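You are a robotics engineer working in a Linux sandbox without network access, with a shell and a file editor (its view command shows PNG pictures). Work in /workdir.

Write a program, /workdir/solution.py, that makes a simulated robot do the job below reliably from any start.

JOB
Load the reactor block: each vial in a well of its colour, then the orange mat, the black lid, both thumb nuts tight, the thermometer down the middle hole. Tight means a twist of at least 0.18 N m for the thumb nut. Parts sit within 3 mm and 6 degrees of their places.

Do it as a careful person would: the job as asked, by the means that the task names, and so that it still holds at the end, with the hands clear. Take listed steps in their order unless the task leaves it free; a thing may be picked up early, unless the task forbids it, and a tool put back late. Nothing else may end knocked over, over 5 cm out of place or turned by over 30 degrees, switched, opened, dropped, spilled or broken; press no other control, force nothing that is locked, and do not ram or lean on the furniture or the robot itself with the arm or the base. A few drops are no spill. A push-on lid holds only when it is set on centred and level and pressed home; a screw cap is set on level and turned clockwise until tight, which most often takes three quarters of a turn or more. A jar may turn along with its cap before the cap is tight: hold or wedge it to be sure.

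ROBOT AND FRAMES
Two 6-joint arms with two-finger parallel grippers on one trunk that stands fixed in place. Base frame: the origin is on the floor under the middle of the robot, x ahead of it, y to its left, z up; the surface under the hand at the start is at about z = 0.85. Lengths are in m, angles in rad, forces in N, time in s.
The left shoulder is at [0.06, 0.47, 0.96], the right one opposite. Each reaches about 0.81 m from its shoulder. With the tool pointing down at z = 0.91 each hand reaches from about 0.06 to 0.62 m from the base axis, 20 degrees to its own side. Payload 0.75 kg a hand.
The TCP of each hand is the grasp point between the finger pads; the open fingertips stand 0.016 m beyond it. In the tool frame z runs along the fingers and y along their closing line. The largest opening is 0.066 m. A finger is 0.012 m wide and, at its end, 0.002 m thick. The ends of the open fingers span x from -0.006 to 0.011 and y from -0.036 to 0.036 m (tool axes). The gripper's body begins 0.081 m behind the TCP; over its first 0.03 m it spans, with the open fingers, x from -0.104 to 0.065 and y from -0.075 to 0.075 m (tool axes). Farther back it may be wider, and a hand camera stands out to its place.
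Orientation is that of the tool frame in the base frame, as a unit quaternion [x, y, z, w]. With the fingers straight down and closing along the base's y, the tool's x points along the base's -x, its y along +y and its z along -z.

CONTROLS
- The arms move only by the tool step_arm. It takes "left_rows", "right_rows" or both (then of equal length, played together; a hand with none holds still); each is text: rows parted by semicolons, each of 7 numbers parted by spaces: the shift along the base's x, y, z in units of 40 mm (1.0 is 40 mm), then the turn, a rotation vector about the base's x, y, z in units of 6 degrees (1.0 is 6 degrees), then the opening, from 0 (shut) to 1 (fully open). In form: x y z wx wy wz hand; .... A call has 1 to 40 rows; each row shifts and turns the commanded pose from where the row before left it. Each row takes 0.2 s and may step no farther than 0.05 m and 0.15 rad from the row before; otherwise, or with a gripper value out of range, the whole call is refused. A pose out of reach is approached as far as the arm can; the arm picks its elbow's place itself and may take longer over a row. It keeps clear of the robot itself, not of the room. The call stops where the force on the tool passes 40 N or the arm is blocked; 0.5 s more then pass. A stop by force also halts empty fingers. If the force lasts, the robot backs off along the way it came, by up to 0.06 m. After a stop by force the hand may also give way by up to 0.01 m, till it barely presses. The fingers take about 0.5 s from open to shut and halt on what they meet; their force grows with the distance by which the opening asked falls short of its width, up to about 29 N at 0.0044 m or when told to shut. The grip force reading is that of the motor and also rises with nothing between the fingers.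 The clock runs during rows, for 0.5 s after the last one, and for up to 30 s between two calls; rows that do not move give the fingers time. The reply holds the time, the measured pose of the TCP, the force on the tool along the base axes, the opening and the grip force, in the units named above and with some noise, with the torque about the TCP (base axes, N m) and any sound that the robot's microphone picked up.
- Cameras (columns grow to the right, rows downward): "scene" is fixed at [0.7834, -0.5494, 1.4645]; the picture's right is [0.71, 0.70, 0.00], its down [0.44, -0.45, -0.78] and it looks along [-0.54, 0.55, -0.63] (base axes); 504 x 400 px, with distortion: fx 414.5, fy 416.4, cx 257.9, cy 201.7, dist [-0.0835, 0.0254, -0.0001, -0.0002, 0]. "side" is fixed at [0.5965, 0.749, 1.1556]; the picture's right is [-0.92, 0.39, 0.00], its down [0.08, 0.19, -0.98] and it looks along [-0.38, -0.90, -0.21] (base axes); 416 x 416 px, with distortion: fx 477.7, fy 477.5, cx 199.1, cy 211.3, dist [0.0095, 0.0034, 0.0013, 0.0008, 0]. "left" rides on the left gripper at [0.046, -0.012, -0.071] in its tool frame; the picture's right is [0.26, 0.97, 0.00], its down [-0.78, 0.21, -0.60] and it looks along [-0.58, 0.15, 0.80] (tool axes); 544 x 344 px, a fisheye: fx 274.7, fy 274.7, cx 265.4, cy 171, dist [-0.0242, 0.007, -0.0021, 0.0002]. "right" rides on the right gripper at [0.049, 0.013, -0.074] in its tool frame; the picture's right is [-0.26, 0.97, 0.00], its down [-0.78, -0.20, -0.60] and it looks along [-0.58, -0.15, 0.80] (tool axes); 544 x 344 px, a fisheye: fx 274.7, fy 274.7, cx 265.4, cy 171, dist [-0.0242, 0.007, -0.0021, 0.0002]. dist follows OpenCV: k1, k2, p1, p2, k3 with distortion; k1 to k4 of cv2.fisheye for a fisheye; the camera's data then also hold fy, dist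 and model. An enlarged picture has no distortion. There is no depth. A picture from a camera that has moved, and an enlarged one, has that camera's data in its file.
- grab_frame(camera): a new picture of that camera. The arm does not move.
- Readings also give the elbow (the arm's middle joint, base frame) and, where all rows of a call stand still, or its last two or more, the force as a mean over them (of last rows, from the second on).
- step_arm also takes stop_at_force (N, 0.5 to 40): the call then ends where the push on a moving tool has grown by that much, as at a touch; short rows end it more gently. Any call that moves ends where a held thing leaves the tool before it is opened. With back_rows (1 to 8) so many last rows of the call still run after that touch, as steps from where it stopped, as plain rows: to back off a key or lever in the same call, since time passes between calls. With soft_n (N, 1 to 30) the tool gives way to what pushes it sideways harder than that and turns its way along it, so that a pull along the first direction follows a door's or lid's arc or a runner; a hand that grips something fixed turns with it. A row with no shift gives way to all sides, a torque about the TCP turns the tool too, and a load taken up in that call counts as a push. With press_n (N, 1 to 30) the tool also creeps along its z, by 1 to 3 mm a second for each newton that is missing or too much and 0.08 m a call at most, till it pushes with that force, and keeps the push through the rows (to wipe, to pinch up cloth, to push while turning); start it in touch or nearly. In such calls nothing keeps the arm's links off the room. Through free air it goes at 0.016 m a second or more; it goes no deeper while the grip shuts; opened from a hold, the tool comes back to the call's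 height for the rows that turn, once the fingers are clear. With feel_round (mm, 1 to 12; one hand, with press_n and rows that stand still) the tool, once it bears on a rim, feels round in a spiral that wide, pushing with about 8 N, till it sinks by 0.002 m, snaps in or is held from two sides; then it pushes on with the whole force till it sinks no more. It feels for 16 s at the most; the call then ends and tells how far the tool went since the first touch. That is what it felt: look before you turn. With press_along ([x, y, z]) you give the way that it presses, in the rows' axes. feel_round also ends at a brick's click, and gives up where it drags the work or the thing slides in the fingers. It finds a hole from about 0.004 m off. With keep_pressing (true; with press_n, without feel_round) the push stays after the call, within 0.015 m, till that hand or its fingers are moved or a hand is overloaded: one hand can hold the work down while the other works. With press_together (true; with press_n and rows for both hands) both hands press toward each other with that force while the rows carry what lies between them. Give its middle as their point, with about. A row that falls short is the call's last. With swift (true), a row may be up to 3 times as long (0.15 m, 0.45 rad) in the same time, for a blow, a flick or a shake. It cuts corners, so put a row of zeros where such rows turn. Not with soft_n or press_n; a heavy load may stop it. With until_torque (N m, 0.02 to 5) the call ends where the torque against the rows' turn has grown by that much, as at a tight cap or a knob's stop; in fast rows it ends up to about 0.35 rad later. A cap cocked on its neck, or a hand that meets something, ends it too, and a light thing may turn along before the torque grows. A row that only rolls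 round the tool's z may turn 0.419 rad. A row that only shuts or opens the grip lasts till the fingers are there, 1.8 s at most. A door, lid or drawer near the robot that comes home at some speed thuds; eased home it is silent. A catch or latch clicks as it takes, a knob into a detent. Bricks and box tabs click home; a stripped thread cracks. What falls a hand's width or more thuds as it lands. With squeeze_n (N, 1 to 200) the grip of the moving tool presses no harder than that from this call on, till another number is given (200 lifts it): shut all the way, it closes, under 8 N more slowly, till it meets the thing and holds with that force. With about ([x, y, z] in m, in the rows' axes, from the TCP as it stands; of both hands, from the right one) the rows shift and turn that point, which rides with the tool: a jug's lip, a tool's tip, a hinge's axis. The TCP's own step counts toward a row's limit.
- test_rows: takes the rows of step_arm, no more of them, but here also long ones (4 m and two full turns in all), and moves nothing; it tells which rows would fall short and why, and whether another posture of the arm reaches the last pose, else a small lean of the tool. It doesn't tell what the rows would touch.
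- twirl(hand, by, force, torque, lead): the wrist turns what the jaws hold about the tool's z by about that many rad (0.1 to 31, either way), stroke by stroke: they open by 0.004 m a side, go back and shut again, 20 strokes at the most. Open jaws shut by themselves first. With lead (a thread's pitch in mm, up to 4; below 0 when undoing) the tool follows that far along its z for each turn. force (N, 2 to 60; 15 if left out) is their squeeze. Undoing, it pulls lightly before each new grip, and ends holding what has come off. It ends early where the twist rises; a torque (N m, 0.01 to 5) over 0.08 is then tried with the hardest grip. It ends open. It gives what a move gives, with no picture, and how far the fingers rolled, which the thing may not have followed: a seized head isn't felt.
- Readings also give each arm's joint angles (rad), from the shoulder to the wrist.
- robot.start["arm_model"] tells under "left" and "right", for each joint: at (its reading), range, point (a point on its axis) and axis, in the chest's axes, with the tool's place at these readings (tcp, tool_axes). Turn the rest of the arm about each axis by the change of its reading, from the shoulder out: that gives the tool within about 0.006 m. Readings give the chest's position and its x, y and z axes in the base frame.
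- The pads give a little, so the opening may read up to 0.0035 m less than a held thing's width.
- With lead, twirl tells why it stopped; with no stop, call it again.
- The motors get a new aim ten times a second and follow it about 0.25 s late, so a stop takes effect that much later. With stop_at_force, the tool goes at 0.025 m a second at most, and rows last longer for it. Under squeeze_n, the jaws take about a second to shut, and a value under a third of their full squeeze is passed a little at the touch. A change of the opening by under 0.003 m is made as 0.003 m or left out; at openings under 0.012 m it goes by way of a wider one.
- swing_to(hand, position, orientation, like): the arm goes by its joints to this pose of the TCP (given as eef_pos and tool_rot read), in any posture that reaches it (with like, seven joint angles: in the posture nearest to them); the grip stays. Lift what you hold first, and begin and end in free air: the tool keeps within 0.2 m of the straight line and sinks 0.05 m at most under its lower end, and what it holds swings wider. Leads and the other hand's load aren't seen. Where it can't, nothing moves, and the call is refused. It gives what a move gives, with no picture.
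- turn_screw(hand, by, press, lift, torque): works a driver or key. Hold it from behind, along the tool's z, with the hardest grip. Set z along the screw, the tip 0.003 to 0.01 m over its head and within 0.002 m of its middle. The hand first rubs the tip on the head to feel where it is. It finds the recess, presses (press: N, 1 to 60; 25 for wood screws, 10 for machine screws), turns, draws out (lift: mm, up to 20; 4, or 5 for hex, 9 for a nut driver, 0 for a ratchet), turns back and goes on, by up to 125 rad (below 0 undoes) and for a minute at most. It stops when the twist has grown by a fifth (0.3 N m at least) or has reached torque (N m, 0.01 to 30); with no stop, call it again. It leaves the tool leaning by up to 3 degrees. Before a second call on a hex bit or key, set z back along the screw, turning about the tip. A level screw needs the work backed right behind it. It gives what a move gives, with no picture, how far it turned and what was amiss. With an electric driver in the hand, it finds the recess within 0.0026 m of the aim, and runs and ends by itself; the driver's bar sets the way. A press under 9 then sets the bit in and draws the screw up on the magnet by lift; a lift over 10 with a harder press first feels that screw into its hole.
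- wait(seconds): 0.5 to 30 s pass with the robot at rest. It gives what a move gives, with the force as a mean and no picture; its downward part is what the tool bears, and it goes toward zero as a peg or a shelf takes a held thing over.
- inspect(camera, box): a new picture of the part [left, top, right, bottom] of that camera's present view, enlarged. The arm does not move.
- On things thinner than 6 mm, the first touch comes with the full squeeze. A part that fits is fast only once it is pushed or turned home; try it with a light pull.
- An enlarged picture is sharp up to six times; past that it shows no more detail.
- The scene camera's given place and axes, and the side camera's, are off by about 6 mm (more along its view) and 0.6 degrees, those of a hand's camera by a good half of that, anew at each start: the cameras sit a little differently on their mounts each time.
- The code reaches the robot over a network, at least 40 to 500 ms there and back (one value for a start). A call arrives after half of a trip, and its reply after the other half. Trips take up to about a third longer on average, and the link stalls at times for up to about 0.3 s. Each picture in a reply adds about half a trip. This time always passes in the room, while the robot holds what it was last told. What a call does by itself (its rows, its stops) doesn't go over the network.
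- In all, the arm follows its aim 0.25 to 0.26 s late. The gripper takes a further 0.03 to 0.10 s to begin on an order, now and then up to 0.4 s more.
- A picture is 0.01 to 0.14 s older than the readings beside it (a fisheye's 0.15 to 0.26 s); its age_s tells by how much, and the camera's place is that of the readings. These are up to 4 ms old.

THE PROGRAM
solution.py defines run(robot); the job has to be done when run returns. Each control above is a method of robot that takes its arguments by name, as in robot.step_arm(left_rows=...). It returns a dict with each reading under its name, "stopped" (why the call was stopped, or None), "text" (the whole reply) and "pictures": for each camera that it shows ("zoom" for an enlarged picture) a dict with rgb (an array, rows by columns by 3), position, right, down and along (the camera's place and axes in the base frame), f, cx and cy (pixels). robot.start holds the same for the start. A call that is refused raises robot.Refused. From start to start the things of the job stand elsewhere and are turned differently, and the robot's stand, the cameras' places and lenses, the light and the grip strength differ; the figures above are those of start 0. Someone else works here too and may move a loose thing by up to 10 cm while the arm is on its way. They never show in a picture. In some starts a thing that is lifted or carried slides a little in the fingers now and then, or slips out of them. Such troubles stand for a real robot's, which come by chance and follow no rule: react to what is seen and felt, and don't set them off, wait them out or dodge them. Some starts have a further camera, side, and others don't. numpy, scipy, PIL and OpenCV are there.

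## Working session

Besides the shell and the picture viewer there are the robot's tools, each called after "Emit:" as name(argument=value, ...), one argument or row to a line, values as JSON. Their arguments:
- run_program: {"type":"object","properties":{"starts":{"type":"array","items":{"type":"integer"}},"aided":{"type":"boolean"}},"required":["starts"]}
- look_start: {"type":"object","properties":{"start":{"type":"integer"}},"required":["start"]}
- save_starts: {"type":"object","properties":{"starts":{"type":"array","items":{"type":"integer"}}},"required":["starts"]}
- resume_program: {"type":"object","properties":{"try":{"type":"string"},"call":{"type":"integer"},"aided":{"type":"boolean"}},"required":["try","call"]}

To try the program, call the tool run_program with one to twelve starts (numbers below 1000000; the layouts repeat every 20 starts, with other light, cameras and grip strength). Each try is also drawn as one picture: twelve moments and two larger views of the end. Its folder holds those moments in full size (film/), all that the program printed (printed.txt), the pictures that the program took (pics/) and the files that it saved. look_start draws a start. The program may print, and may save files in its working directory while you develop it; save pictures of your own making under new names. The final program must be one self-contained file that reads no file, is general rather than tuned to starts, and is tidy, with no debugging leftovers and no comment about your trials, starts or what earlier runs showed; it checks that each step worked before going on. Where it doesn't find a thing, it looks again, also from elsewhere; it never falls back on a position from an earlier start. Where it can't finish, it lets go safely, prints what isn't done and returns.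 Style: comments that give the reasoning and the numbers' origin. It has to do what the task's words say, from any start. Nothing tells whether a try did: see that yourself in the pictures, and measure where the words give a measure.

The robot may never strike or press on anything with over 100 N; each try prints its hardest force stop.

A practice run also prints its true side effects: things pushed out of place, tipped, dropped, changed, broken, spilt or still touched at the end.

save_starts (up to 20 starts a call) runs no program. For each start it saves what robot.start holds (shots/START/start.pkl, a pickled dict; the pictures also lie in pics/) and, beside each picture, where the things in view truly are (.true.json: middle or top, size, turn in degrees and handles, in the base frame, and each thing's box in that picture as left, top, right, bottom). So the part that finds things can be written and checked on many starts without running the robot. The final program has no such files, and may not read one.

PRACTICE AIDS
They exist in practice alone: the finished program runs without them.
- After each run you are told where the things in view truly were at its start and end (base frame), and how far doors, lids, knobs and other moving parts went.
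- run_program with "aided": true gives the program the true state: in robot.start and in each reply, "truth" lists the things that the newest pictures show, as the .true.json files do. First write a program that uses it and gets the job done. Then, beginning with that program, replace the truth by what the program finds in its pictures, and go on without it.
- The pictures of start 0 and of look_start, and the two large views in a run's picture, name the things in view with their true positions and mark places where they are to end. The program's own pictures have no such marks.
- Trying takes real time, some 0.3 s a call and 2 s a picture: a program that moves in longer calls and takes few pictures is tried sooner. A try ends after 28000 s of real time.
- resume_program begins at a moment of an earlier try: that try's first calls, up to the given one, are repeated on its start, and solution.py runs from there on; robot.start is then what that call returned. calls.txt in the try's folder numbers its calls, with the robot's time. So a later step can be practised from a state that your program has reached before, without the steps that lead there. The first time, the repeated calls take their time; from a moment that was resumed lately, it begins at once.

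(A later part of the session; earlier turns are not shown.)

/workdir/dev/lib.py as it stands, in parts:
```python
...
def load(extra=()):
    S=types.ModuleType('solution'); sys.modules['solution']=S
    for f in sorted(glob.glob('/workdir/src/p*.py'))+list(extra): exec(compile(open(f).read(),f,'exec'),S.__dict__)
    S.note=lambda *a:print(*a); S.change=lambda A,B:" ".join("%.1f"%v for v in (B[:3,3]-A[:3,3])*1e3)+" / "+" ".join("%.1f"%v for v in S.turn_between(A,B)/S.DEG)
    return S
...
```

View /workdir/runs/028_start631/film.png

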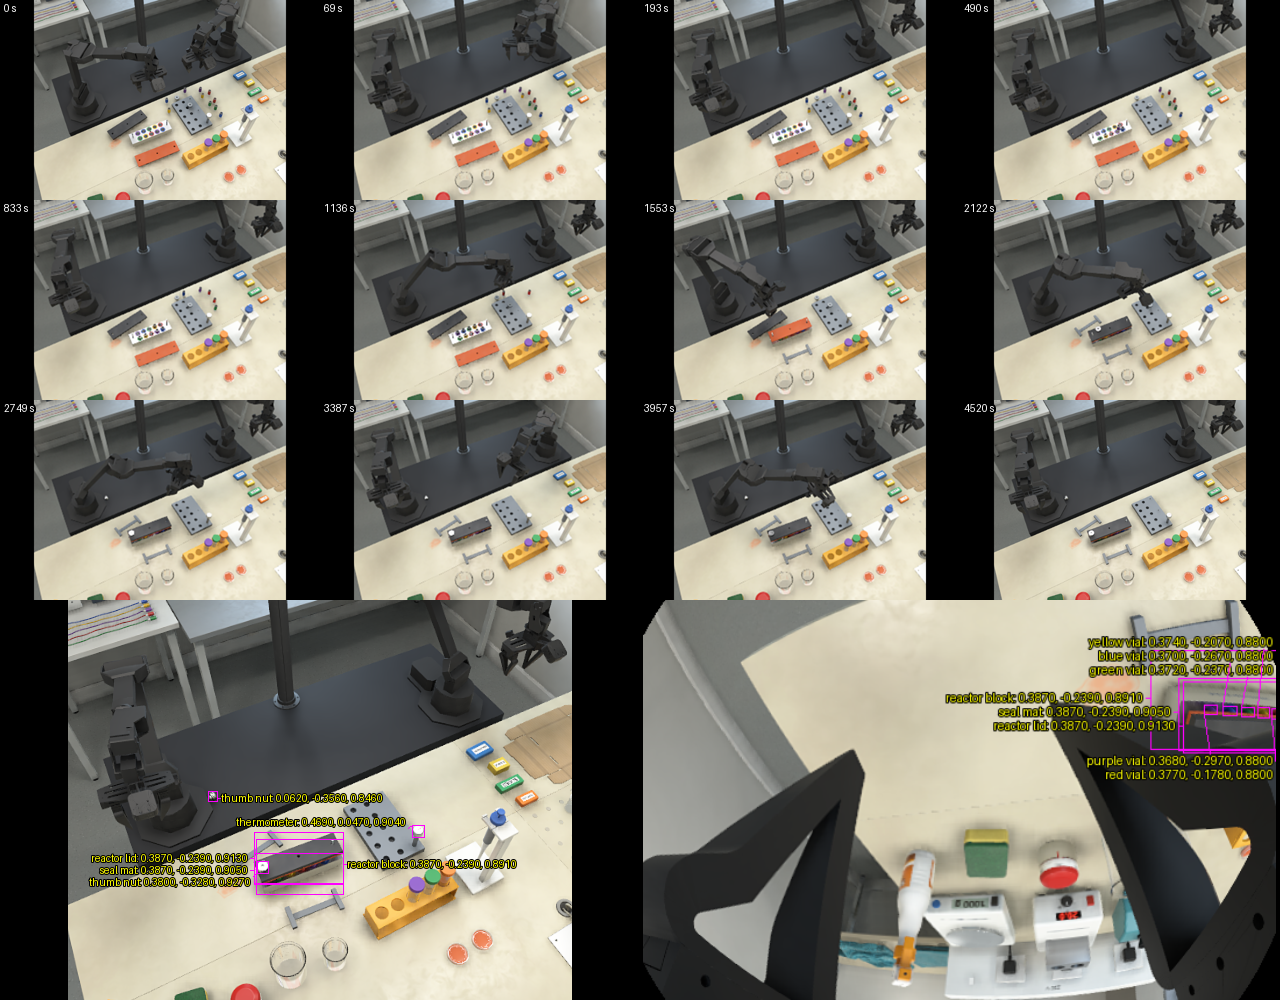

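```bash
cd /workdir && cat > /tmp/l1.py <<'E'
import pickle,sys,numpy as np
L=pickle.load(open('/workdir/runs/%s/log.pkl'%sys.argv[1],'rb')); name=sys.argv[2]; side=sys.argv[3]
for rng in sys.argv[4:]:
    lo,hi=map(int,rng.split('-'))
    for i in range(lo,hi+1):
        n,k,r=L[i]
        t=[(t['centre'],round(t['yaw'],1),t.get('tilt')) for t in (r.get('truth') or []) if t['name']==name]
        if side+'_eef_pos' in r:
            print(i,n,len(k.get(side+'_rows','').split(';')),np.round(r[side+'_eef_pos'],4),'F',r[side+'_wrist_force'],'w',r[side+'_gripper_width'],'q',np.round(r[side+'_joint angles'],2)[[0,1,3,4,5,6]] if side+'_joint angles' in r else '',(r.get('stopped') or '')[:16],t)
        else: print(i,n,t)
E
python3 /tmp/l1.py 028_start631 "reactor lid" right 756-768 858-868 968-976 996-1002 1104-1110 | cut -c1-230
```

```text
756 inspect [([0.287, -0.317, 0.865], -79.0, 0)]
757 step_arm 30 [ 0.2813 -0.3052  0.981 ] F [3.8, 2.5, 0.7] w 0.066 q [ 0.63 -0.32  2.18  0.01  1.16 -1.15]  [([0.287, -0.317, 0.865], -79.0, 0)]
758 step_arm 6 [ 0.2781 -0.3044  0.9216] F [1.2, 0.9, 1.2] w 0.066 q [ 0.64 -0.24  2.32  0.01  0.94 -1.13]  [([0.287, -0.317, 0.865], -79.0, 0)]
759 step_arm 1 [ 0.2782 -0.3044  0.9216] F [2.0, 0.7, 1.3] w 0.066 q [ 0.64 -0.24  2.32  0.01  0.94 -1.13]  [([0.287, -0.317, 0.865], -79.0, 0)]
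760 inspect [([0.287, -0.317, 0.865], -79.0, 0)]
761 step_arm 6 [ 0.2854 -0.3037  0.8953] F [-1.1, -2.4, -0.3] w 0.066 q [ 0.63 -0.2   2.39  0.01  0.77 -1.14]  [([0.287, -0.317, 0.865], -79.0, 0)]
762 step_arm 6 [ 0.2853 -0.3016  0.8957] F [2.4, 2.1, 1.5] w 0.066 q [ 0.63 -0.2   2.39  0.03  0.76 -1.16]  [([0.287, -0.317, 0.865], -79.0, 0)]
763 step_arm 11 [ 0.2855 -0.3019  0.8902] F [-10.7, -7.7, 26.2] w 0.066 q [ 0.63 -0.17  2.38  0.02  0.77 -1.15]  [([0.287, -0.316, 0.865], -79.0, 1)]
764 step_arm 5 [ 0.286  -0.3016  0.8909] F [-1.4, -1.1, 5.0] w 0.066 q [ 0.63 -0.17  2.37  0.02  0.78 -1.15] stopped in row 4 [([0.288, -0.316, 0.865], -79.0, 0)]
765 step_arm 1 [ 0.2861 -0.3015  0.891 ] F [-1.0, -1.8, 4.2] w 0.066 q [ 0.63 -0.17  2.37  0.02  0.78 -1.14]  [([0.288, -0.316, 0.865], -79.0, 0)]
766 step_arm 2 [ 0.2862 -0.3015  0.8911] F [-0.2, -2.9, 4.0] w 0.066 q [ 0.63 -0.17  2.37  0.02  0.78 -1.14]  [([0.288, -0.316, 0.865], -79.0, 0)]
767 step_arm 12 [ 0.2873 -0.2963  0.9756] F [1.0, 1.2, 0.2] w 0.066 q [ 0.63 -0.3   2.18  0.03  1.11 -1.16]  [([0.288, -0.316, 0.865], -79.0, 0)]
768 step_arm 1 [ 0.2873 -0.2964  0.9757] F [1.5, 1.3, 0.9] w 0.066 q [ 0.63 -0.3   2.18  0.03  1.11 -1.16]  [([0.288, -0.316, 0.865], -79.0, 0)]
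858 step_arm 1 [ 0.2797 -0.3006  0.9255] F [-3.0, -3.4, -1.5] w 0.066 q [ 0.65 -0.2   2.26  0.01  1.02 -1.13]  [([0.288, -0.316, 0.865], -79.0, 0)]
859 inspect [([0.288, -0.316, 0.865], -79.0, 0)]
860 step_arm 6 [ 0.2854 -0.3015  0.8957] F [-0.2, -1.3, -1.6] w 0.066 q [ 0.62 -0.16  2.34  0.04  0.83 -1.17]  [([0.288, -0.316, 0.865], -79.0, 0)]
861 step_arm 6 [ 0.2864 -0.3014  0.8958] F [-4.3, -2.8, 0.1] w 0.066 q [ 0.62 -0.16  2.34  0.04  0.83 -1.18]  [([0.288, -0.316, 0.865], -79.0, 0)]
862 step_arm 6 [ 0.2885 -0.2997  0.8963] F [2.4, 1.7, 0.7] w 0.066 q [ 0.62 -0.16  2.34  0.04  0.82 -1.17]  [([0.288, -0.316, 0.865], -79.0, 0)]
863 step_arm 6 [ 0.2873 -0.3013  0.8959] F [1.9, 1.1, 0.5] w 0.066 q [ 0.62 -0.16  2.34  0.03  0.83 -1.17]  [([0.288, -0.316, 0.865], -79.0, 0)]
864 step_arm 11 [ 0.2867 -0.3015  0.8878] F [-1.9, -0.5, 20.9] w 0.0659 q [ 0.62 -0.13  2.34  0.04  0.83 -1.18]  [([0.288, -0.316, 0.865], -79.0, 0)]
865 step_arm 5 [ 0.287  -0.3013  0.8873] F [-4.1, -3.3, 27.6] w 0.066 q [ 0.62 -0.12  2.33  0.04  0.83 -1.18]  [([0.288, -0.316, 0.865], -79.0, 1)]
866 step_arm 1 [ 0.2872 -0.3014  0.8884] F [5.1, 4.5, 5.4] w 0.066 q [ 0.62 -0.13  2.33  0.04  0.83 -1.18]  [([0.288, -0.316, 0.865], -79.0, 0)]
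867 step_arm 1 [ 0.2873 -0.3014  0.8885] F [3.7, 2.7, 5.9] w 0.066 q [ 0.62 -0.13  2.33  0.04  0.83 -1.18]  [([0.288, -0.316, 0.865], -79.0, 0)]
868 step_arm 2 [ 0.2873 -0.3013  0.8885] F [5.2, 2.5, 5.2] w 0.066 q [ 0.62 -0.13  2.33  0.04  0.83 -1.18]  [([0.288, -0.316, 0.865], -79.0, 0)]
968 step_arm 1 [ 0.2786 -0.2985  0.9223] F [-1.2, -1.3, 1.7] w 0.066 q [ 0.65 -0.21  2.28  0.02  0.97 -1.13]  [([0.288, -0.315, 0.865], -79.0, 0)]
969 inspect [([0.288, -0.315, 0.865], -79.0, 0)]
970 step_arm 6 [ 0.2856 -0.3016  0.8969] F [-0.7, -0.5, 0.8] w 0.066 q [ 0.63 -0.18  2.36  0.03  0.81 -1.16]  [([0.288, -0.315, 0.865], -79.0, 0)]
971 step_arm 6 [ 0.2874 -0.2999  0.8966] F [-4.4, -4.4, 2.4] w 0.066 q [ 0.63 -0.18  2.36  0.02  0.8  -1.15]  [([0.288, -0.315, 0.865], -79.0, 0)]
972 step_arm 11 [ 0.2866 -0.2997  0.8887] F [-10.2, -6.4, 23.4] w 0.066 q [ 0.63 -0.14  2.35  0.03  0.8  -1.16]  [([0.288, -0.315, 0.865], -79.0, 0)]
973 step_arm 5 [ 0.287  -0.2992  0.8894] F [-0.2, -0.1, 6.0] w 0.066 q [ 0.63 -0.14  2.35  0.02  0.81 -1.15] stopped in row 5 [([0.289, -0.315, 0.865], -79.0, 0)]
974 step_arm 1 [ 0.2871 -0.2991  0.8895] F [0.2, -0.8, 4.3] w 0.066 q [ 0.63 -0.14  2.34  0.02  0.81 -1.15]  [([0.289, -0.315, 0.865], -79.0, 0)]
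975 step_arm 2 [ 0.2871 -0.299   0.8896] F [0.3, -0.6, 4.3] w 0.066 q [ 0.63 -0.14  2.34  0.02  0.81 -1.15]  [([0.289, -0.315, 0.865], -79.0, 0)]
976 step_arm 12 [ 0.2905 -0.2942  0.9734] F [-2.0, -1.5, -3.4] w 0.066 q [ 0.63 -0.26  2.15  0.03  1.13 -1.16]  [([0.289, -0.315, 0.865], -79.0, 0)]
996 step_arm 17 [ 0.3499 -0.3366  1.0024] F [5.6, -0.7, 2.4] w 0.066 q [ 0.2  -0.36  2.24  0.48  0.91 -1.13]  [([0.289, -0.315, 0.865], -79.0, 0)]
997 step_arm 1 [ 0.3498 -0.3366  1.0024] F [4.9, 0.3, 1.8] w 0.066 q [ 0.2  -0.36  2.24  0.48  0.91 -1.13]  [([0.289, -0.315, 0.865], -79.0, 0)]
998 grab_frame [([0.289, -0.315, 0.865], -79.0, 0)]
999 step_arm 20 [ 0.3185 -0.0692  1.0355] F [15.9, 22.7, 8.1] w 0.066 q [0.96 0.7  0.61 0.11 2.1  0.1 ] stopped in row 1 [([0.289, -0.315, 0.865], -79.0, 0)]
1000 step_arm 1 [ 0.3183 -0.0694  1.0348] F [16.2, 23.4, 7.3] w 0.066 q [0.96 0.7  0.61 0.11 2.1  0.1 ]  [([0.289, -0.315, 0.865], -79.0, 0)]
1001 step_arm 2 [ 0.3183 -0.0695  1.035 ] F [16.3, 23.0, 6.1] w 0.066 q [0.96 0.7  0.61 0.11 2.1  0.1 ]  [([0.289, -0.315, 0.865], -79.0, 0)]
1002 step_arm 4 [ 0.3182 -0.0696  1.0352] F [15.2, 20.6, 6.6] w 0.066 q [0.96 0.7  0.61 0.11 2.1  0.1 ]  [([0.289, -0.315, 0.865], -79.0, 0)]
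1104 inspect [([0.289, -0.315, 0.865], -79.0, 0)]
1105 step_arm 6 [ 0.2822 -0.3003  0.8945] F [0.7, -0.3, 0.9] w 0.066 q [ 0.63 -0.2   2.39  0.04  0.76 -1.17]  [([0.289, -0.315, 0.865], -79.0, 0)]
1106 step_arm 4 [ 0.2864 -0.3     0.8941] F [0.6, -0.1, -1.6] w 0.066 q [ 0.63 -0.18  2.38  0.02  0.76 -1.15]  [([0.289, -0.315, 0.865], -79.0, 0)]
1107 step_arm 10 [ 0.2831 -0.3022  0.8815] F [-0.3, -0.9, 0.4] w 0.066 q [ 0.64 -0.14  2.38  0.02  0.76 -1.14]  [([0.289, -0.315, 0.865], -79.0, 0)]
1108 step_arm 5 [ 0.283  -0.3028  0.8777] F [1.8, 0.5, 1.3] w 0.066 q [ 0.64 -0.13  2.38  0.02  0.76 -1.14]  [([0.289, -0.315, 0.865], -79.0, 0)]
1109 step_arm 2 [ 0.2832 -0.3026  0.8775] F [1.5, 0.4, 0.6] w 0.0582 q [ 0.64 -0.13  2.38  0.02  0.76 -1.14]  [([0.289, -0.315, 0.865], -79.0, 0)]
1110 step_arm 7 [ 0.2857 -0.3014  0.9151] F [6.9, 5.0, -4.2] w 0.0582 q [ 0.64 -0.19  2.3   0.01  0.93 -1.13]  [([0.292, -0.315, 0.903], -80.0, 1)]
```

```bash
cd /workdir && cat src/p1_arm.py
```

```text
"""Loads the reactor block: vials, mat, lid, thumb nuts, thermometer."""
import copy
import itertools

import cv2
import numpy as np
from scipy import ndimage
from scipy.optimize import least_squares

MM = 0.001
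DEG = np.pi / 180
X, Y, Z = np.eye(3)


class Trouble(Exception):
    """A step did not work out; the message says what was seen or felt."""


# ---------------------------------------------------------------- poses (4 x 4 matrices)

def pose(at=(0, 0, 0), turn=(0, 0, 0)):
    T = np.eye(4)
    T[:3, :3] = cv2.Rodrigues(np.array(turn, float))[0]
    T[:3, 3] = at
    return T


def turns(axis, angles):
    """A pose for each angle, turned that far about the unit axis."""
    K, angles = np.zeros((4, 4)), np.asarray(angles, float)[..., None, None]
    K[:3, :3] = np.cross(np.eye(3), axis)
    return np.eye(4) + np.sin(angles) * K + (1 - np.cos(angles)) * (K @ K)


def inverse(T):
    return np.linalg.inv(T)


def carry(T, points):
    return np.asarray(points) @ T[:3, :3].T + T[:3, 3]


def shifted(T, by):
    return pose(by) @ T


def unit(v):
    return v / np.maximum(np.linalg.norm(v, axis=-1, keepdims=True), 1e-12)


def norm(v):
    return np.linalg.norm(v, axis=-1)


def turn_between(A, B):
    """The rotation vector, in base axes, that takes pose A's axes to B's."""
    return cv2.Rodrigues(B[:3, :3] @ A[:3, :3].T)[0].ravel()


def between(A, B, share):
    T = pose(turn=share * turn_between(A, B)) @ A
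    T[:3, 3] = A[:3, 3] + share * (B[:3, 3] - A[:3, 3])
    return T


def tool_pose(at, heading, lean=0.0, roll=0.0):
    """Fingers down, the camera looking toward `heading`; `lean` swings the tips that way."""
    return pose(at, heading * Z) @ pose(turn=roll * X) @ pose(turn=(np.pi - lean) * Y)


def from_quaternion(at, q):
    sine = norm(np.array(q[:3]))
    return pose(at, 2 * np.arctan2(sine, q[3]) * unit(np.array(q[:3])))


# ---------------------------------------------------------------- the arm

# Links as robot.start["arm_model"] gives them: upper arm with a 60 mm crank, forearm, hand.
AXES = (Z, Y, Y, Z, Y, Z)
LINKS = ((0, 0, 0), (0.0595, 0, 0.3), (0, 0, 0.2), (0, 0, 0.1), (0, 0, 0.105), (0, 0, 0.0947))
HAND_LENGTH = 0.1997
# Its joint ranges less a margin; the elbow also keeps 20 degrees off the stretched pose.
JOINT_LOW = np.array([-2.9, -1.7, 0.5, -2.6, 0.25, -2.95])
JOINT_HIGH = np.array([2.9, 1.17, 2.9, 2.6, 2.13, 2.95])
# Rough link masses (kg) and their places: they only shape the sag, whose size is calibrated.
MASSES = ((0, (0, 0, 0)), (0.8, (0.03, 0, 0.15)), (0.35, (0, 0, 0.1)), (0.4, (0, 0, 0.05)),
          (0.15, (0, 0, 0.1)), (0.6, (-0.02, 0, 0.005)))
# Expected size of the arm's errors: 6 joint zeros (rad), sag of joints 2 to 5 (rad per N m),
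# the stand's shift and tilt, the camera's shift and turn on its mount.
ERROR_SIZE = np.r_[[2 * DEG] * 6, 0.2 * DEG, 0.3 * DEG, 0.5 * DEG, 0.5 * DEG,
                   [2 * MM] * 3, [0.4 * DEG] * 2, [6 * MM] * 3, [0.4 * DEG] * 3]
FULL_OPENING = 66 * MM
TIP = 16 * MM  # the fingertips, beyond the TCP
PAD = np.array([3 * MM, 0, TIP - 2 * MM])  # the fingers slope inward, so they pinch here, with their tips
BENCH = 0.85
SAFE_HEIGHT = 0.96  # 2 cm over the tallest part, the thermometer in its tube


def finger_points(opening):
    """Points over each finger, in tool axes. They were measured in side views: the rows give
    a height over the tip, x of the back and front, y of the inner and outer face."""
    cuts = MM * np.array([[0, -1.7, 8.3, 0, 1.6], [45, -18, 17, 4.5, 22.4], [62, -27, 28, 6.2, 28], [72, -25, 25, 7.2, 28]])
    up = np.arange(0, 73, 4) * MM
    back, front, inner, outer = (np.interp(up, cuts[:, 0], column) for column in cuts[:, 1:].T)
    finger = np.concatenate([np.c_[x, opening / 2 + y, TIP - up] for x in np.linspace(back, front, 4) for y in (inner, outer)])
    return np.array([finger, finger * [1, -1, 1]])


def hand_points(opening):
    """The fingers and the underside of the gripper's body: the rail with the camera, and the nose."""
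    rail, nose = np.mgrid[-31:66:8, -78:79:13, -72:-71], np.mgrid[-104:-31:12, -52:53:13, -81:-80]
    return np.vstack([*finger_points(opening), MM * rail.reshape(3, -1).T, MM * nose.reshape(3, -1).T])


class Arm:
    """One arm. Poses are true ones: the readings corrected by the calibrated errors."""

    def __init__(self, robot, side):
        start = robot.start
        self.robot, self.side = robot, side
        self.shoulder = np.add(start["arm_model"][side]["point"][1], start["chest position"])
        self.errors = np.zeros(len(ERROR_SIZE))
        self.reply = start
        self.mount = inverse(self.read_pose()) @ camera_pose(start["pictures"][side])
        self.bench_colour = bench_colour(start["pictures"][side]["rgb"])
        self.dazzled = np.mean(start["pictures"][side]["rgb"].min(-1) > 250) > 0.3  # its camera overexposes the bench
        self.first_picture = Picture(self, start["pictures"][side])
        self.q = self.solve(self.read_pose())
        self.aim = self.solve(tool_pose(start[side + "_eef_pos"], 0))
        self.opening = FULL_OPENING
        self.load = self.held = self.origin = None  # what it holds, its pose in the tool's axes, where it was
        self.keep_off = []  # obstacles that stand above SAFE_HEIGHT

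    def read(self, name):
        return np.array(self.reply[f"{self.side}_{name}"])

    def read_pose(self):
        return from_quaternion(self.read("eef_pos"), self.read("tool_rot"))

    def chain(self, q):
        """The frame of each joint, then the tool's."""
        frames, T = [], pose(self.shoulder)
        for axis, angle, link in zip(AXES, q, LINKS):
            T = T @ pose(turn=axis * angle)
            frames.append(T)
            T = T @ pose(link)
        return frames + [T]

    def solve(self, T):
        """Joint angles, elbow up, for poses of the ideal arm; NaN where it is too far."""
        d = T[..., :3, 3] - HAND_LENGTH * T[..., :3, 2] - self.shoulder
        upper, fore, span = np.hypot(0.0595, 0.3), 0.3, norm(d)
        span = np.where((span < upper + fore) & (span > 0.05), span, np.nan)
        line = np.arctan2(norm(d[..., :2]), d[..., 2])
        q1 = np.arctan2(d[..., 1], d[..., 0])
        q2 = line - np.arccos((upper**2 + span**2 - fore**2) / (2 * upper * span)) - np.arctan2(0.0595, 0.3)
        pitch = line + np.arccos((fore**2 + span**2 - upper**2) / (2 * fore * span))
        W = turns(Y, -pitch) @ turns(Z, -q1) @ T
        return np.stack([q1, q2, pitch - q2, np.arctan2(W[..., 1, 2], W[..., 0, 2]),
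                         np.arccos(np.clip(W[..., 2, 2], -1, 1)), np.arctan2(W[..., 2, 1], -W[..., 2, 0])], -1)

    def torques(self, q):
        """What the links' weight puts on each joint, N m."""
        frames = np.array(self.chain(q)[:6])
        mass = np.array([m for m, _ in MASSES])
        moment = mass[:, None] * [carry(F, c) for F, (_, c) in zip(frames, MASSES)]
        lever = np.cumsum(moment[::-1], 0)[::-1] - np.cumsum(mass[::-1])[::-1, None] * frames[:, :3, 3]
        axes = np.einsum("kij,kj->ki", frames[:, :3, :3], AXES)
        return 9.81 * (lever[:, 0] * axes[:, 1] - lever[:, 1] * axes[:, 0])

    def sag(self, q, errors):
        """True minus read joint angles: wrong zeros, and flex under load."""
        return errors[:6] + np.r_[0, errors[6:10], 0] * self.torques(q)

    def dead_band(self, q):
        """Half the change of command that friction swallows when a joint reverses (rad, measured)."""
        return 0.003 + 0.0015 * abs(self.torques(q))

    def stand(self, errors):
        return pose(self.shoulder + errors[10:13], [*errors[13:15], 0]) @ pose(-self.shoulder)

    def tool_at(self, q, errors=None):
        errors = self.errors if errors is None else errors
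        return self.stand(errors) @ self.chain(q + self.sag(q, errors))[-1]

    def camera_in_tool(self, errors=None):
        errors = self.errors if errors is None else errors
        return shifted(self.mount, errors[15:18]) @ pose(turn=errors[18:21])

    @property
    def tool(self):
        return self.tool_at(self.q)

    def joints_for(self, T):
        """The joint readings at which the tool truly has pose T."""
        true = self.solve(inverse(self.stand(self.errors)) @ T)
        if np.isnan(true).any():
            raise Trouble("a place is out of reach")
        return true - self.sag(true - self.errors[:6], self.errors)

    def room(self, T):
        """How far (rad) the joints stay within their ranges at these poses; below 0 if they don't."""
        q = self.solve(inverse(self.stand(self.errors)) @ T) - self.errors[:6]
        margins = np.minimum(q - JOINT_LOW, JOINT_HIGH - q) * [1, 1, 0.6, 1, 1, 1]  # a straight elbow wobbles
        return np.nan_to_num(margins.min(-1), nan=-1)

    def bearing(self, point):
        return np.arctan2(point[1] - self.shoulder[1], point[0] - self.shoulder[0])

    # ---- moving

    def send(self, aims, **options):
        """Commands a list of joint angles, one to a row, and reads where the arm has got to."""
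        poses = [self.chain(q)[-1] for q in [self.aim, *aims]]
        rows, longest = [], 2.94 if options.get("swift") else 0.98  # a row may take 0.05 m and 0.15 rad, or thrice that
        for A, B in zip(poses, poses[1:]):
            step, turn = B[:3, 3] - A[:3, 3], turn_between(A, B)
            parts = int(max(norm(step) / 0.05, norm(turn) / 0.15) / longest) + 1
            row = [*step / parts / 0.04, *turn / parts / (6 * DEG), self.opening / FULL_OPENING]
            rows += [" ".join(f"{v:.5f}" for v in row)] * parts
        for first in range(0, len(rows), 40):
            self.reply = self.robot.step_arm(**{self.side + "_rows": ";".join(rows[first:first + 40])}, **options)
            if self.reply["stopped"]:
                self.take_up()
                if "stop_at_force" in options or "until_torque" in options:
                    return
                raise Trouble(f"the {self.side} arm stopped: {self.reply['stopped']}")
        self.aim, self.q = aims[-1], self.solve(self.read_pose())

    def take_up(self):
        """After a move that the robot ended by itself, the command is taken to lie where it stands."""
        q = self.solve(self.read_pose())
        self.aim, self.q = self.aim + q - self.q, q

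    def follow(self, path, **options):
        """Moves through joint angles. Each joint's command leads by its dead band, and ends
        in the middle of that band, where the joint does not creep."""
        bias, band = self.aim - self.q, self.dead_band(path[-1])
        aims, lead, last = [], np.zeros(6), self.q
        for q in path:
            moves = abs(q - last) > 0.6e-3
            lead = np.where(moves, np.sign(q - last) * band, lead)
            last = np.where(moves, q, last)
            aims.append(last + bias + lead)
        self.send(aims + [aims[-1]] * 2 + [last + bias], **options)

    def rest(self):
        """Waits till the joints stand still; near full stretch they go on for seconds."""
        for _ in range(8):
            before = self.q
            self.send([self.aim])
            if abs(self.q - before).max() < 1.5e-3:
                break

    def straight(self, T, step):
        """The joint angles along the tool's straight way to T, `step` apart."""
        A = self.tool
        rows = int(max(norm(T[:3, 3] - A[:3, 3]) / step, norm(turn_between(A, T)) / 0.12)) + 1
        return [self.joints_for(between(A, T, k / rows)) for k in range(1, rows + 1)]

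    def line(self, T, step=25 * MM):
        self.follow(self.straight(T, step))

    def lowest(self, T):
        """The height of the lowest point of the fingers and their load at pose T."""
        points = finger_points(self.opening).reshape(-1, 3)
        if self.load:
            points = np.vstack([points, carry(self.held, self.load.hull)])
        return carry(T, points)[:, 2].min()

    def over(self, T):
        """T raised to a safe height, with the tips swung outward if the arm is too short for that."""
        at = T[:3, 3]
        for lean in np.arange(0, 50, 4) * DEG:
            high = pose(at, lean * np.cross(unit((at - self.shoulder) * [1, 1, 0]), Z)) @ shifted(T, -at)
            high = shifted(high, max(SAFE_HEIGHT - self.lowest(high), 0) * Z)
            if self.room(high) > 0:
                return high
        raise Trouble("a place is out of reach")

    def swing(self, T):
        """Goes to T over everything on the bench: up, across by the joints (which never leaves
        their ranges), and down."""
        if self.lowest(self.tool) < SAFE_HEIGHT - 5 * MM:
            self.line(self.over(self.tool))
        high = self.over(T)
        goal = self.joints_for(high)
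        rows = int(max(abs(goal - self.q) / [0.07, 0.07, 0.09, 0.12, 0.12, 0.13])) + 1
        path = np.linspace(self.q, goal, rows + 1)[1:]
        for q in path:  # where that way sags, the shoulder lifts; where it bulges toward tall things, the hand draws back
            tool = self.tool_at(q)
            q[1] -= max(SAFE_HEIGHT - self.lowest(tool), 0) / norm((tool[:3, 3] - self.shoulder)[:2])
            while self.keep_off and gap(carry(tool := self.tool_at(q), hand_points(self.opening)), self.keep_off).min() < 12 * MM:
                if self.room(tool := shifted(tool, -4 * MM * X)) < -0.1:
                    break
                q[:] = self.joints_for(tool)
        self.follow(path)
        if high[2, 3] > T[2, 3] + MM:
            self.line(T)

    def sunk(self, points, height):
        """The joint angles at which the shoulder alone has brought points of the tool to a height."""
        q = self.q.copy()
        for _ in range(2):
            here = carry(self.tool_at(q), points).mean(0)
            q[1] += (here[2] - height) / norm((here - self.shoulder)[:2])
        return q

    def level(self, points):
        return carry(self.tool, points)[:, 2].mean()

    def sink(self, points, height, path=None):
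        """Brings points of the tool down to a height: along a path, or else by the shoulder alone,
        which keeps the aim best (to 0.3 mm). The joints are soft, about 1 N a millimetre, so what is
        in the way just leaves the tool short, even after a further nudge. Gives by how much."""
        def by_shoulder(to):
            q = self.sunk(points, to)
            return np.linspace(self.q, q, int(abs(q[1] - self.q[1]) / 0.008) + 2)[1:]

        bias = self.aim - self.q
        self.follow(by_shoulder(height) if path is None else path)
        tries = 2 if self.level(points) < height + 5 * MM else 1  # so little may be the joints' friction alone
        while tries and (before := self.level(points)) > height + 2 * MM:
            self.follow(by_shoulder(max(height, before - 4 * MM)))
            note("  nudge", round((before - height) * 1e3, 1), round((self.level(points) - height) * 1e3, 1))  # DEV
            tries -= self.level(points) > before - MM
        short = self.level(points) - height
        if short > 2.5 * MM:  # stop pressing
            self.send([self.q + bias])
        return short

    def slide_down(self, T, points):
        """Goes straight down to T, a centimetre at a time, unless something holds the tool up. Gives the way left."""
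        way = self.level(points) - carry(T, points)[:, 2].mean()
        for height in np.linspace(way, 0, int(abs(way) / (10 * MM)) + 2)[1:]:
            stage = shifted(T, height * Z)
            short = self.sink(points, carry(stage, points)[:, 2].mean(), self.straight(stage, 4 * MM))
            note("  slide", round(height * 1e3), round(short * 1e3, 1), change(stage, self.tool))  # DEV
            if short > 4 * MM:
                break
        return height + short

    def take_aim(self, T, points, hover, within):
        """Goes to `hover` over pose T, to where the shoulder alone will bring points of the tool
        to their places in that pose. Each order lands about 0.6 mm off, and the big joints stick
        too much for small steps. So the wrist swings out and back, always from the same side,
        till it is on aim."""
        goal = carry(T, points)
        height, wrist = goal[:, 2].mean(), np.eye(6)[3:]
        over = self.joints_for(T)
        over[1] -= hover / norm((goal.mean(0) - self.shoulder)[:2])
        self.line(self.tool_at(over), 12 * MM)
        for attempt in range(12):
            if self.level(points) < height + hover - 4 * MM:  # near full stretch the hand may land that low
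                self.follow([self.sunk(points, height + hover)])
            q = self.sunk(points, height)
            here = carry(self.tool_at(q), points)
            miss = (goal - here)[:, :2]
            note("  aim", attempt, (miss * 1e3).round(1).tolist(), round((carry(self.tool, points)[:, 2].mean() - height) * 1e3, 1), "q3", self.q[2].round(2))  # DEV
            if norm(miss).max() < within * (1 + attempt / 8):
                return
            if norm(miss).max() > 3.5 * MM or abs(self.q - over)[3:].max() > 0.04:
                self.line(self.tool_at(over))
                continue
            slope = np.array([(carry(self.tool_at(q + 1e-3 * joint), points) - here)[:, :2].ravel() for joint in wrist]).T / 1e-3
            step = np.linalg.solve(slope.T @ slope + 1e-4 * np.eye(3), slope.T @ miss.ravel())
            back = self.q + (0.7 if attempt else 1) * step @ wrist  # part of a later miss is chance
            self.follow([back + 0.008 * wrist.sum(0)] * 2 + [back])

    def grip(self, opening, rows=2, **options):
        self.opening = opening
        self.send([self.aim] * rows, **options)

    def grips(self, thing):
        return abs(self.read("gripper_width") + 1.5 * MM - thing.width) < 3.5 * MM  # the pads give up to 3.5 mm

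    def would_show(self, T, points):
        """Which of these points the camera would show at tool pose T, past the fingers and their load."""
        picture = copy.copy(self.first_picture)
        picture.q, picture.opening = self.joints_for(T), self.load.width
        picture.locate()
        return picture.without(*carry(T @ self.held, self.load.parts)).shows(points)

    def look(self, points=None):
        """A picture from the hand's camera: all its view, or enlarged to these points."""
        self.rest()
        if points is None:
            return Picture(self, self.robot.grab_frame(camera=self.side)["pictures"][self.side])
        size = np.array(self.first_picture.open.shape[::-1])
        uv = self.first_picture.project(points, self.tool @ self.camera_in_tool()).clip(0, size)
        half = np.clip(np.ptp(uv, axis=0).max() / 2 + 15, 45, size.min() / 2)
        middle = np.clip((uv.min(0) + uv.max(0)) / 2, half, size - half)
        box = [int(v) for v in (*middle - half, *middle + half)]
        return Picture(self, self.robot.inspect(camera=self.side, box=box)["pictures"]["zoom"])


def camera_pose(shot):
    T = np.eye(4)
    T[:3] = np.c_[shot["right"], shot["down"], shot["along"], shot["position"]]
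    U, _, V = np.linalg.svd(T[:3, :3])
    T[:3, :3] = U @ V
    return T
```

```bash
cd /workdir && for s in 628 630 635 637; do echo == $s; sed -n '/DROPPED thermometer/,$p' runs/028_start$s/notes.txt | grep -v -E "  aim|nudge|confirm|find block|slide" | cut -c1-170 | head -24; done; echo == 631;  sed -n '/DROPPED thumb/,$p' runs/028_start631/notes.txt | grep -E "route|TROUBLE|close|check" | cut -c1-150 | head -12
```

```text
== 628
1102 2118 DROPPED thermometer [(0.583, -0.228, 0.864, 152, 90)]
1102 2118 TROUBLE dropped on purpose
1177 2235 thermometer 0.19 -0.5 0.6 -1.3 / 0.2 0.6 -0.0
1184 2248 thermometer 0.24 0.6 0.8 -1.1 / 0.6 -0.2 0.0
1184 2248 dropped thermometer 0.76 [0.588, -0.225, 0.863]
1184 2248 CHECKPOINT tight
1184 2248 route thermometer right to [ 0.419 -0.272  0.863] cost 170.6 152.7 0.2 lean [18, 10]
1190 2269 check thermometer 0.88 -1.7 -0.2 1.1 / 0.4 -0.2 -1.9
1197 2288 grip thermometer 0.031 26.4 -0.2 1.3 3.3 / -0.6 -0.7 0.1
1197 2288 TROUBLE the fingers missed the thermometer
1277 2414 thermometer 0.14 -0.4 2.3 2.8 / 0.7 -0.3 -0.0
1283 2425 thermometer 0.23 -0.3 0.5 -0.2 / 0.0 -0.1 0.0
1283 2425 dropped thermometer 0.77 [0.571, -0.215, 0.863]
1283 2425 CHECKPOINT tight
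1283 2425 route thermometer right to [ 0.419 -0.272  0.863] cost 111.5 93.6 0.2 lean [18, 10]
1288 2445 check thermometer 0.87 -1.0 -0.3 0.9 / -0.1 0.1 -1.6
1295 2459 grip thermometer 0.0254 25.5 -0.6 -0.8 1.7 / -0.3 -0.7 -0.2
1299 2463 load thermometer 0.92 -0.2 0.4 -0.3 / 0.0 -0.5 -0.1 pad [-1.9  0.4 62.2] 0.92
1304 2476 load thermometer 0.96 -0.0 0.1 -0.0 / 0.0 0.0 -0.0 pad [-1.8  0.4 62.3] 0.96
1307 2483 set down 1.3 0.0 0.1 -0.7 / -0.2 0.4 -0.1
1312 2488 check thermometer 0.96 0.3 -0.6 -0.5 / -0.1 0.0 -0.1
1312 2488 route thermometer right to goal cost 13.8 3.3 6.5 lean [45, 45]
1317 2504 check thermometer 0.95 -0.2 -0.5 -1.3 / -0.5 0.0 -0.0
1320 2510 grip thermometer 0.0254 25.6 0.2 -1.0 -0.8 / 0.2 0.3 -0.2
== 630
1155 2215 DROPPED thermometer [(0.155, -0.217, 0.027, -82, 62)]
1155 2215 TROUBLE dropped on purpose
1231 2334 thermometer 0.26 -0.3 -1.0 4.2 / 0.7 -0.8 -0.0
1238 2346 thermometer 0.19 -2.0 0.4 2.1 / 0.0 -0.8 0.0
1238 2346 dropped thermometer 0.78 [0.39, 0.468, 0.863]
1238 2346 CHECKPOINT tight
1238 2346 route thermometer left to [0.328 0.214 0.863] cost 442.7 422.2 0.0 lean [15, 0]
1242 2358 check thermometer 0.18 -1.2 0.3 -0.1 / 0.1 3.1 0.9
1242 2358 TROUBLE the thermometer isn't where it was
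1316 2475 thermometer 0.2 0.3 1.5 2.5 / -0.1 -0.5 0.0
1323 2493 thermometer 0.17 -0.8 -0.9 1.5 / 0.2 -0.1 -0.0
1323 2493 dropped thermometer 0.51 [0.54, -0.25, 0.861]
1405 2615 thermometer 0.23 2.4 -0.6 2.5 / -0.1 0.2 0.0
1417 2638 thermometer 0.21 -2.1 -1.1 3.0 / 0.4 -0.2 0.0
1417 2638 dropped thermometer 0.54 [0.185, 0.424, 0.862]
1480 2747 thermometer 0.2 1.5 -0.8 1.8 / -0.7 0.7 0.0
1487 2766 thermometer 0.18 -1.8 -1.2 1.8 / 0.6 -0.2 0.0
1487 2766 dropped thermometer 0.59 [0.177, 0.215, 0.931]
1487 2766 CHECKPOINT tight
1487 2766 route thermometer left to [0.308 0.185 0.863] cost 19.7 0.0 0.0 lean [0, 0]
1491 2784 check thermometer 0.22 5.8 5.1 0.5 / -0.4 0.6 -0.7
1491 2784 TROUBLE the thermometer isn't where it was
1569 2905 thermometer 0.22 -0.6 0.9 5.9 / -0.2 -2.0 -0.0
1578 2925 thermometer 0.2 -2.7 0.1 2.8 / -0.3 -0.1 0.0
== 635
1190 2332 DROPPED thermometer [(0.495, 0.0, 0.884, -97, 180)]
1190 2332 TROUBLE dropped on purpose
1269 2455 thermometer 0.2 0.4 1.7 2.8 / 0.8 -0.2 -0.0
1276 2474 thermometer 0.25 0.9 0.3 -1.6 / 0.2 -0.3 0.0
1276 2474 dropped thermometer 0.48 [0.196, 0.015, 0.882]
1341 2583 thermometer 0.24 -0.8 1.2 2.1 / 0.4 1.9 0.0
1348 2603 thermometer 0.19 2.6 -0.6 -2.6 / 0.0 -0.0 0.0
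1348 2603 dropped thermometer 0.51 [0.268, -0.25, 0.857]
1417 2722 thermometer 0.15 -0.7 0.6 2.7 / 0.0 -1.2 0.0
1426 2743 thermometer 0.24 1.4 0.0 -2.3 / 0.4 -0.1 0.0
1426 2743 dropped thermometer 0.52 [0.292, -0.23, 0.857]
1426 2743 CHECKPOINT tight
1426 2743 TROUBLE the thermometer is nowhere to be seen
1514 2882 thermometer 0.24 -1.3 0.4 6.8 / -0.8 -2.2 -0.0
1521 2901 thermometer 0.24 1.2 1.8 -0.9 / 0.8 -0.5 -0.0
1521 2901 dropped thermometer 0.61 [0.2, -0.025, 0.879]
1521 2901 CHECKPOINT tight
1521 2901 route thermometer right to [ 0.348 -0.063  0.863] cost 17.7 0.0 0.0 lean [2, 0]
1526 2921 check thermometer 0.34 -1.8 0.1 -0.3 / -2.8 -0.4 -0.4
1526 2921 TROUBLE the thermometer isn't where it was
1604 3044 thermometer 0.25 -3.0 0.5 7.1 / -0.5 -1.9 -0.0
1611 3057 thermometer 0.24 -1.2 0.2 2.1 / -0.1 -0.5 0.0
1611 3057 dropped thermometer 0.62 [0.199, -0.016, 0.876]
1611 3057 CHECKPOINT tight
== 637
1118 2057 DROPPED thermometer [(0.555, 0.089, 0.884, -88, 180)]
1118 2057 TROUBLE dropped on purpose
1197 2172 thermometer 0.17 0.8 1.7 -0.9 / 0.5 -1.1 -0.0
1204 2189 thermometer 0.17 0.5 -1.1 -0.9 / 0.4 -0.2 -0.0
1204 2189 dropped thermometer 0.5 [0.225, -0.035, 0.882]
1274 2295 thermometer 0.18 1.1 2.7 -3.1 / -0.6 -0.4 -0.0
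1281 2314 thermometer 0.2 -1.6 -1.9 2.3 / 0.2 -0.1 0.0
1281 2314 dropped thermometer 0.58 [0.339, -0.079, 0.859]
1281 2314 CHECKPOINT tight
1281 2314 TROUBLE no hand can take the thermometer there
1365 2440 thermometer 0.15 -0.4 -0.2 2.4 / 1.1 -0.4 0.0
1372 2457 thermometer 0.17 -0.7 -1.4 0.4 / 0.0 0.4 0.0
1372 2457 dropped thermometer 0.46 [0.337, -0.062, 0.86]
1444 2566 thermometer 0.15 -0.2 0.3 1.1 / 0.2 -0.3 -0.0
1451 2585 thermometer 0.2 -1.4 -1.3 3.0 / -0.0 0.3 0.0
1451 2585 dropped thermometer 0.51 [0.337, -0.022, 0.859]
1523 2696 thermometer 0.17 0.3 -0.3 0.8 / -0.4 -0.4 -0.0
1531 2717 thermometer 0.21 1.0 -0.8 -0.2 / 0.5 -0.1 0.0
1531 2717 dropped thermometer 0.54 [0.337, -0.022, 0.859]
1531 2717 CHECKPOINT tight
1531 2717 TROUBLE the thermometer is nowhere to be seen
1612 2840 thermometer 0.16 0.1 0.4 -0.5 / 1.1 0.4 -0.0
1620 2858 thermometer 0.2 -0.2 -0.9 -0.9 / 0.2 0.1 0.0
1620 2858 dropped thermometer 0.5 [0.336, -0.054, 0.861]
== 631
1162 2079 TROUBLE dropped on purpose
1248 2222 close thumb nut 0.96 1 [0.336 0.017 0.879]
1256 2240 close thumb nut 0.84 1 [ 0.365 -0.295  0.928]
1264 2257 close thumb nut 0.93 1 [0.336 0.017 0.879]
1264 2257 route thumb nut right to goal cost 4.7 0.2 0.5 lean [10, 10]
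1269 2271 check thumb nut 1.0 -0.4 0.3 -0.1 / 1.3 -0.6 0.0
1404 2510 close thumb nut 0.34 0 [ 0.363 -0.293  0.932]
1404 2510 TROUBLE the thumb nut is nowhere to be seen
1490 2657 close thumb nut 0.81 1 [ 0.355 -0.288  0.928]
1513 2706 close thumb nut 0.18 0 [ 0.353 -0.287  0.931]
1513 2706 TROUBLE the thumb nut is nowhere to be seen
1606 2859 close thumb nut 0.39 0 [ 0.464 -0.313  0.864]
```

```bash
cd /workdir && cat src/p4_things.py | sed -n '95,273p'
```

```text
                *(prism(self.pose @ pose(self.tube * [k, 1, 0]), 0, 0, RACK_TOP + 10 * MM, 3 * MM) for k in (-1, 0))]


class Round:
    """A thing made of cylinders (radius, from, to), pinched across its axis at `grip_height`.
    A hand that comes from its underside pinches it `lower`."""
    spins = turns(Z, np.arange(0, 360, 15) * DEG)
    spin_doubt = 0.01 * DEG  # its turn about its axis neither shows nor matters
    search = SEARCH
    leads = np.zeros((1, 3))  # what has to meet a hole or a stud
    leans = np.arange(-170, 181, 10) * DEG  # of the hand against its axis
    half_turns = 2  # over which it looks different as it lies
    drop = rough = lower = 0
    pose, carried = None, False

    def __init__(self):
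        self.parts = np.array([np.vstack([circle(r, z, count=12)[:, :3] for z in ends]) for r, *ends in self.solids])
        self.hull = np.vstack(self.parts)
        self.width = 2 * max(r for r, _, _ in self.solids)
        self.length, self.opening = self.solids[-1][2], self.width + 11 * MM
        heights = self.grip_height - self.lower * (abs(self.leans) > 105 * DEG)
        self.grasps = np.array([tool_pose(height * Z, 0, lean) @ pose(-PAD) for height, lean in zip(heights, self.leans)])
        # The camera sees the pads 28 degrees off the tool's axis. A thing seen end-on doesn't show how it tilts.
        self.awkward = 20 * (1 - abs(np.sin(self.leans + 28 * DEG)) / np.sin(28 * DEG)).clip(0)

    def seated_outline(self, eye):
        return self.outline(eye)

    def doubt_at(self, T, aside=3 * MM, heading=4 * DEG):
        """How far off it may be where it rests, in its own axes. What it rests on fixes its height and tilt."""
        if abs(T[2, 2]) > 0.7:
            return np.array([aside, aside, 1.5 * MM, DEG, DEG, self.spin_doubt])
        return np.array([1.5 * MM, aside, aside, heading, 2 * DEG, self.spin_doubt])

    def lying_poses(self, spot, half_turns):
        """Poses on its side, 30 degrees apart, with its middle over a spot."""
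        headings = np.arange(0, 180 * half_turns, 30) * DEG
        return [axis_pose(spot + self.width / 2 * Z, [np.cos(h), np.sin(h), 0]) @ pose(-self.middle) for h in headings]

    def resting_poses(self, spot):
        """Upright, upside down, and then on its side."""
        return [pose(spot), pose(spot + self.length * Z, np.pi * X), *self.lying_poses(spot, self.half_turns)]

    def right_way(self, T, pictures):
        return T

    def prisms(self):
        axis = self.pose[:3, 2]
        lying, out = norm(axis[:2]), []
        for r, low, high in self.solids:
            T = pose(carry(self.pose, (low + high) / 2 * Z), np.arctan2(axis[1], axis[0]) * Z)
            half = (high - low) / 2
            out.append(prism(T, half * lying, r * lying, T[2, 3] + half * abs(axis[2]) + r * lying, r * abs(axis[2])))
        return out


def body(thing, above=0.0):
    """Points round the part of a thing that stands over this height."""
    return np.maximum(carry(thing.pose, thing.hull), [-9, -9, above])


def axis_pose(at, axis):
    """The pose of a round thing with its z along `axis` and its y level."""
    axis = unit(np.asarray(axis, float))
    heading = np.arctan2(axis[1], axis[0])
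    return pose(at, heading * Z) @ pose(turn=np.arccos(axis[2]) * Y)


class Vial(Round):
    solids = [(7.5 * MM, 0, 45 * MM)]
    grip_height, lower, rise, slack, squeeze = 37 * MM, 27 * MM, 40 * MM, 15 * MM, 20
    label = (7.7 * MM, 13.5 * MM, 41.5 * MM)
    middle = 27.5 * MM * Z  # of the label
    half_turns = 1

    def __init__(self, colour):
        super().__init__()
        self.colour, self.name = colour, colour + " vial"

    def outline(self, eye):
        r, low, high = self.label
        curves = flanks(eye, r, low + MM, high - MM), near_arc(eye, r, low, -1), near_arc(eye, r, high, 1)
        return [(np.vstack(curves), tint(self.colour))]

    def seated_outline(self, eye):
        """In a well, only the label's upper edge stands out from the ring of the same colour."""
        return [(near_arc(eye, self.label[0], self.label[2], 1, 60), tint(self.colour))]

    def right_way(self, T, pictures):
        """A lying label looks the same from both ends. At the base, 13 mm of glinting glass stand beyond it."""
        if abs(T[2, 2]) > 0.5:
            return T
        glass, other = MM * np.mgrid[0:1, -5:5:21j, 0:9:37j].reshape(3, -1).T, T @ pose(2 * self.middle, np.pi * Y)
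        glints = [sum(np.sum(p.sample(p.project(points), roughness(p.rgb)) * p.shows(points)) for p in pictures)
                  for points in (carry(T, glass), carry(other, glass))]
        note("glints", np.round(glints))  # DEV
        return T if glints[0] > glints[1] else other


class Nut(Round):
    name = "thumb nut"
    solids = [(7.7 * MM, 0, 5 * MM), (13.4 * MM, 5 * MM, 16 * MM)]
    grip_height, rise, slack, squeeze = 9 * MM, 30 * MM, 7 * MM, 30
    drop = -2 * MM  # it is pressed lightly onto the thread
    middle = 10 * MM * Z  # of the head
    rough = 0.25 * MM  # the knurls stray that far from a circle
    sweep = 52 * MM  # the opening to go back round it with: a stroke may leave the hand 6 mm off its middle
    tightened = 0  # times

    def outline(self, eye):
        rim, collar, low, high = 13.05 * MM, 7.7 * MM, 4.8 * MM, 16 * MM
        steep = abs(unit(eye - 8 * MM * Z)[2])
        curves = [(flanks(eye, rim, low, high, int(2 + 10 * (1 - steep**2))), None)]
        if eye[2] > high:
            curves += [(circle(rim, high, count=36), None), (near_arc(eye, rim, low, -1), None)]
        elif eye[2] < 0:
            curves += [(circle(rim, low, count=36), None), (near_arc(eye, rim, high, 1), None), (circle(collar), None)]
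        else:
            curves += [(np.vstack([near_arc(eye, rim, low, -1), near_arc(eye, rim, high, 1), near_arc(eye, collar, 0, -1)]), None)]
        if steep > 0.4:
            curves.append((circle(3.3 * MM, high * (eye[2] > 0), count=16), None))
        return curves


class Thermometer(Round):
    name = "thermometer"
    stem = 55 * MM
    solids = [(2 * MM, 0, stem), (13.5 * MM, stem, 69 * MM)]
    grip_height, rise, slack, squeeze = 63 * MM, 64 * MM, 8 * MM, 30
    leans = np.arange(-100, 101, 5) * DEG  # it can't be stood down on its way, so one arm has to reach far
    middle = 62 * MM * Z  # of the head
    drop = 8 * MM  # a leaning hand would meet the lid
    drawn = False  # out of its tube, the stem shows

    def seated_outline(self, eye):
        rim, low = 13.5 * MM, 55.5 * MM
        head = [flanks(eye, rim, 57 * MM, 66 * MM, 6), near_arc(eye, rim, low, -1) if eye[2] > low else circle(rim, low, count=36)]
        if eye[2] < self.length:
            return [(np.vstack([*head, near_arc(eye, rim, 67 * MM, 1)]), None)]
        return [(np.vstack(head), None), (circle(12.15 * MM, self.length, count=36), lightness)]  # the dial's oval tells the tilt

    def outline(self, eye):
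        hidden = 12 * MM * max(eye[2] - self.stem, 0) / max(norm(eye[:2]) - 13.5 * MM, MM)  # by the head
        if not self.drawn or hidden > 48 * MM:
            return self.seated_outline(eye)
        stem = np.vstack([flanks(eye, 2 * MM, 2 * MM, 53 * MM - hidden, 10), near_arc(eye, 2 * MM, 0, -1, 20)])
        return [*self.seated_outline(eye), (stem, None)]


class Plate:
    """The mat or the lid: a hole for each stud and one in the middle. It is pinched across its
    width, at or near the middle, with the tips `bite` over its underside."""
    spins = turns(Z, [0, np.pi])
    length, width, opening = 208 * MM, 58 * MM, FULL_OPENING
    rise, slack, drop, rough = 42 * MM, 5 * MM, 0, 0
    spin_doubt = 2 * DEG
    search, leads = LONG_SEARCH, Block.studs
    pose = None

    def __init__(self, name, seat, thickness, feature, bites, squeeze):
        self.name, self.seat, self.thickness, self.feature, self.squeeze = name, seat, thickness, feature, squeeze
        self.hull = np.array(list(itertools.product(np.linspace(-104, 104, 17) * MM, (-29 * MM, 29 * MM), (0, thickness))))
        self.parts = self.hull[None]
        choices = list(itertools.product(bites, (0, 15, 30), (0, -2, 2), range(0, 51, 5)))
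        self.grasps = np.array([tool_pose([-back * MM, aside * MM, bite + 2 * MM], 0, lean * DEG) @ pose(-PAD)
                                for bite, back, aside, lean in choices])
        self.awkward = np.array([(bite != bites[0]) + back / 20 + abs(aside) for bite, back, aside, _ in choices])

    def outline(self, eye):
        bores = np.vstack([circle(3.45 * MM, self.thickness - MM, lead[:2], 16) for lead in self.leads])
        return [box_outline(eye, 104 * MM, 29 * MM, self.thickness, self.feature), (bores, None), *hole_outline(eye, self.thickness)]

    seated_outline = outline

    def doubt_at(self, T):
        return np.array([3 * MM, 3 * MM, MM, 0.5 * DEG, 0.5 * DEG, self.spin_doubt])

    def prisms(self):
        return [prism(self.pose, 104 * MM, 29 * MM, carry(self.pose, self.hull)[:, 2].max())]
```

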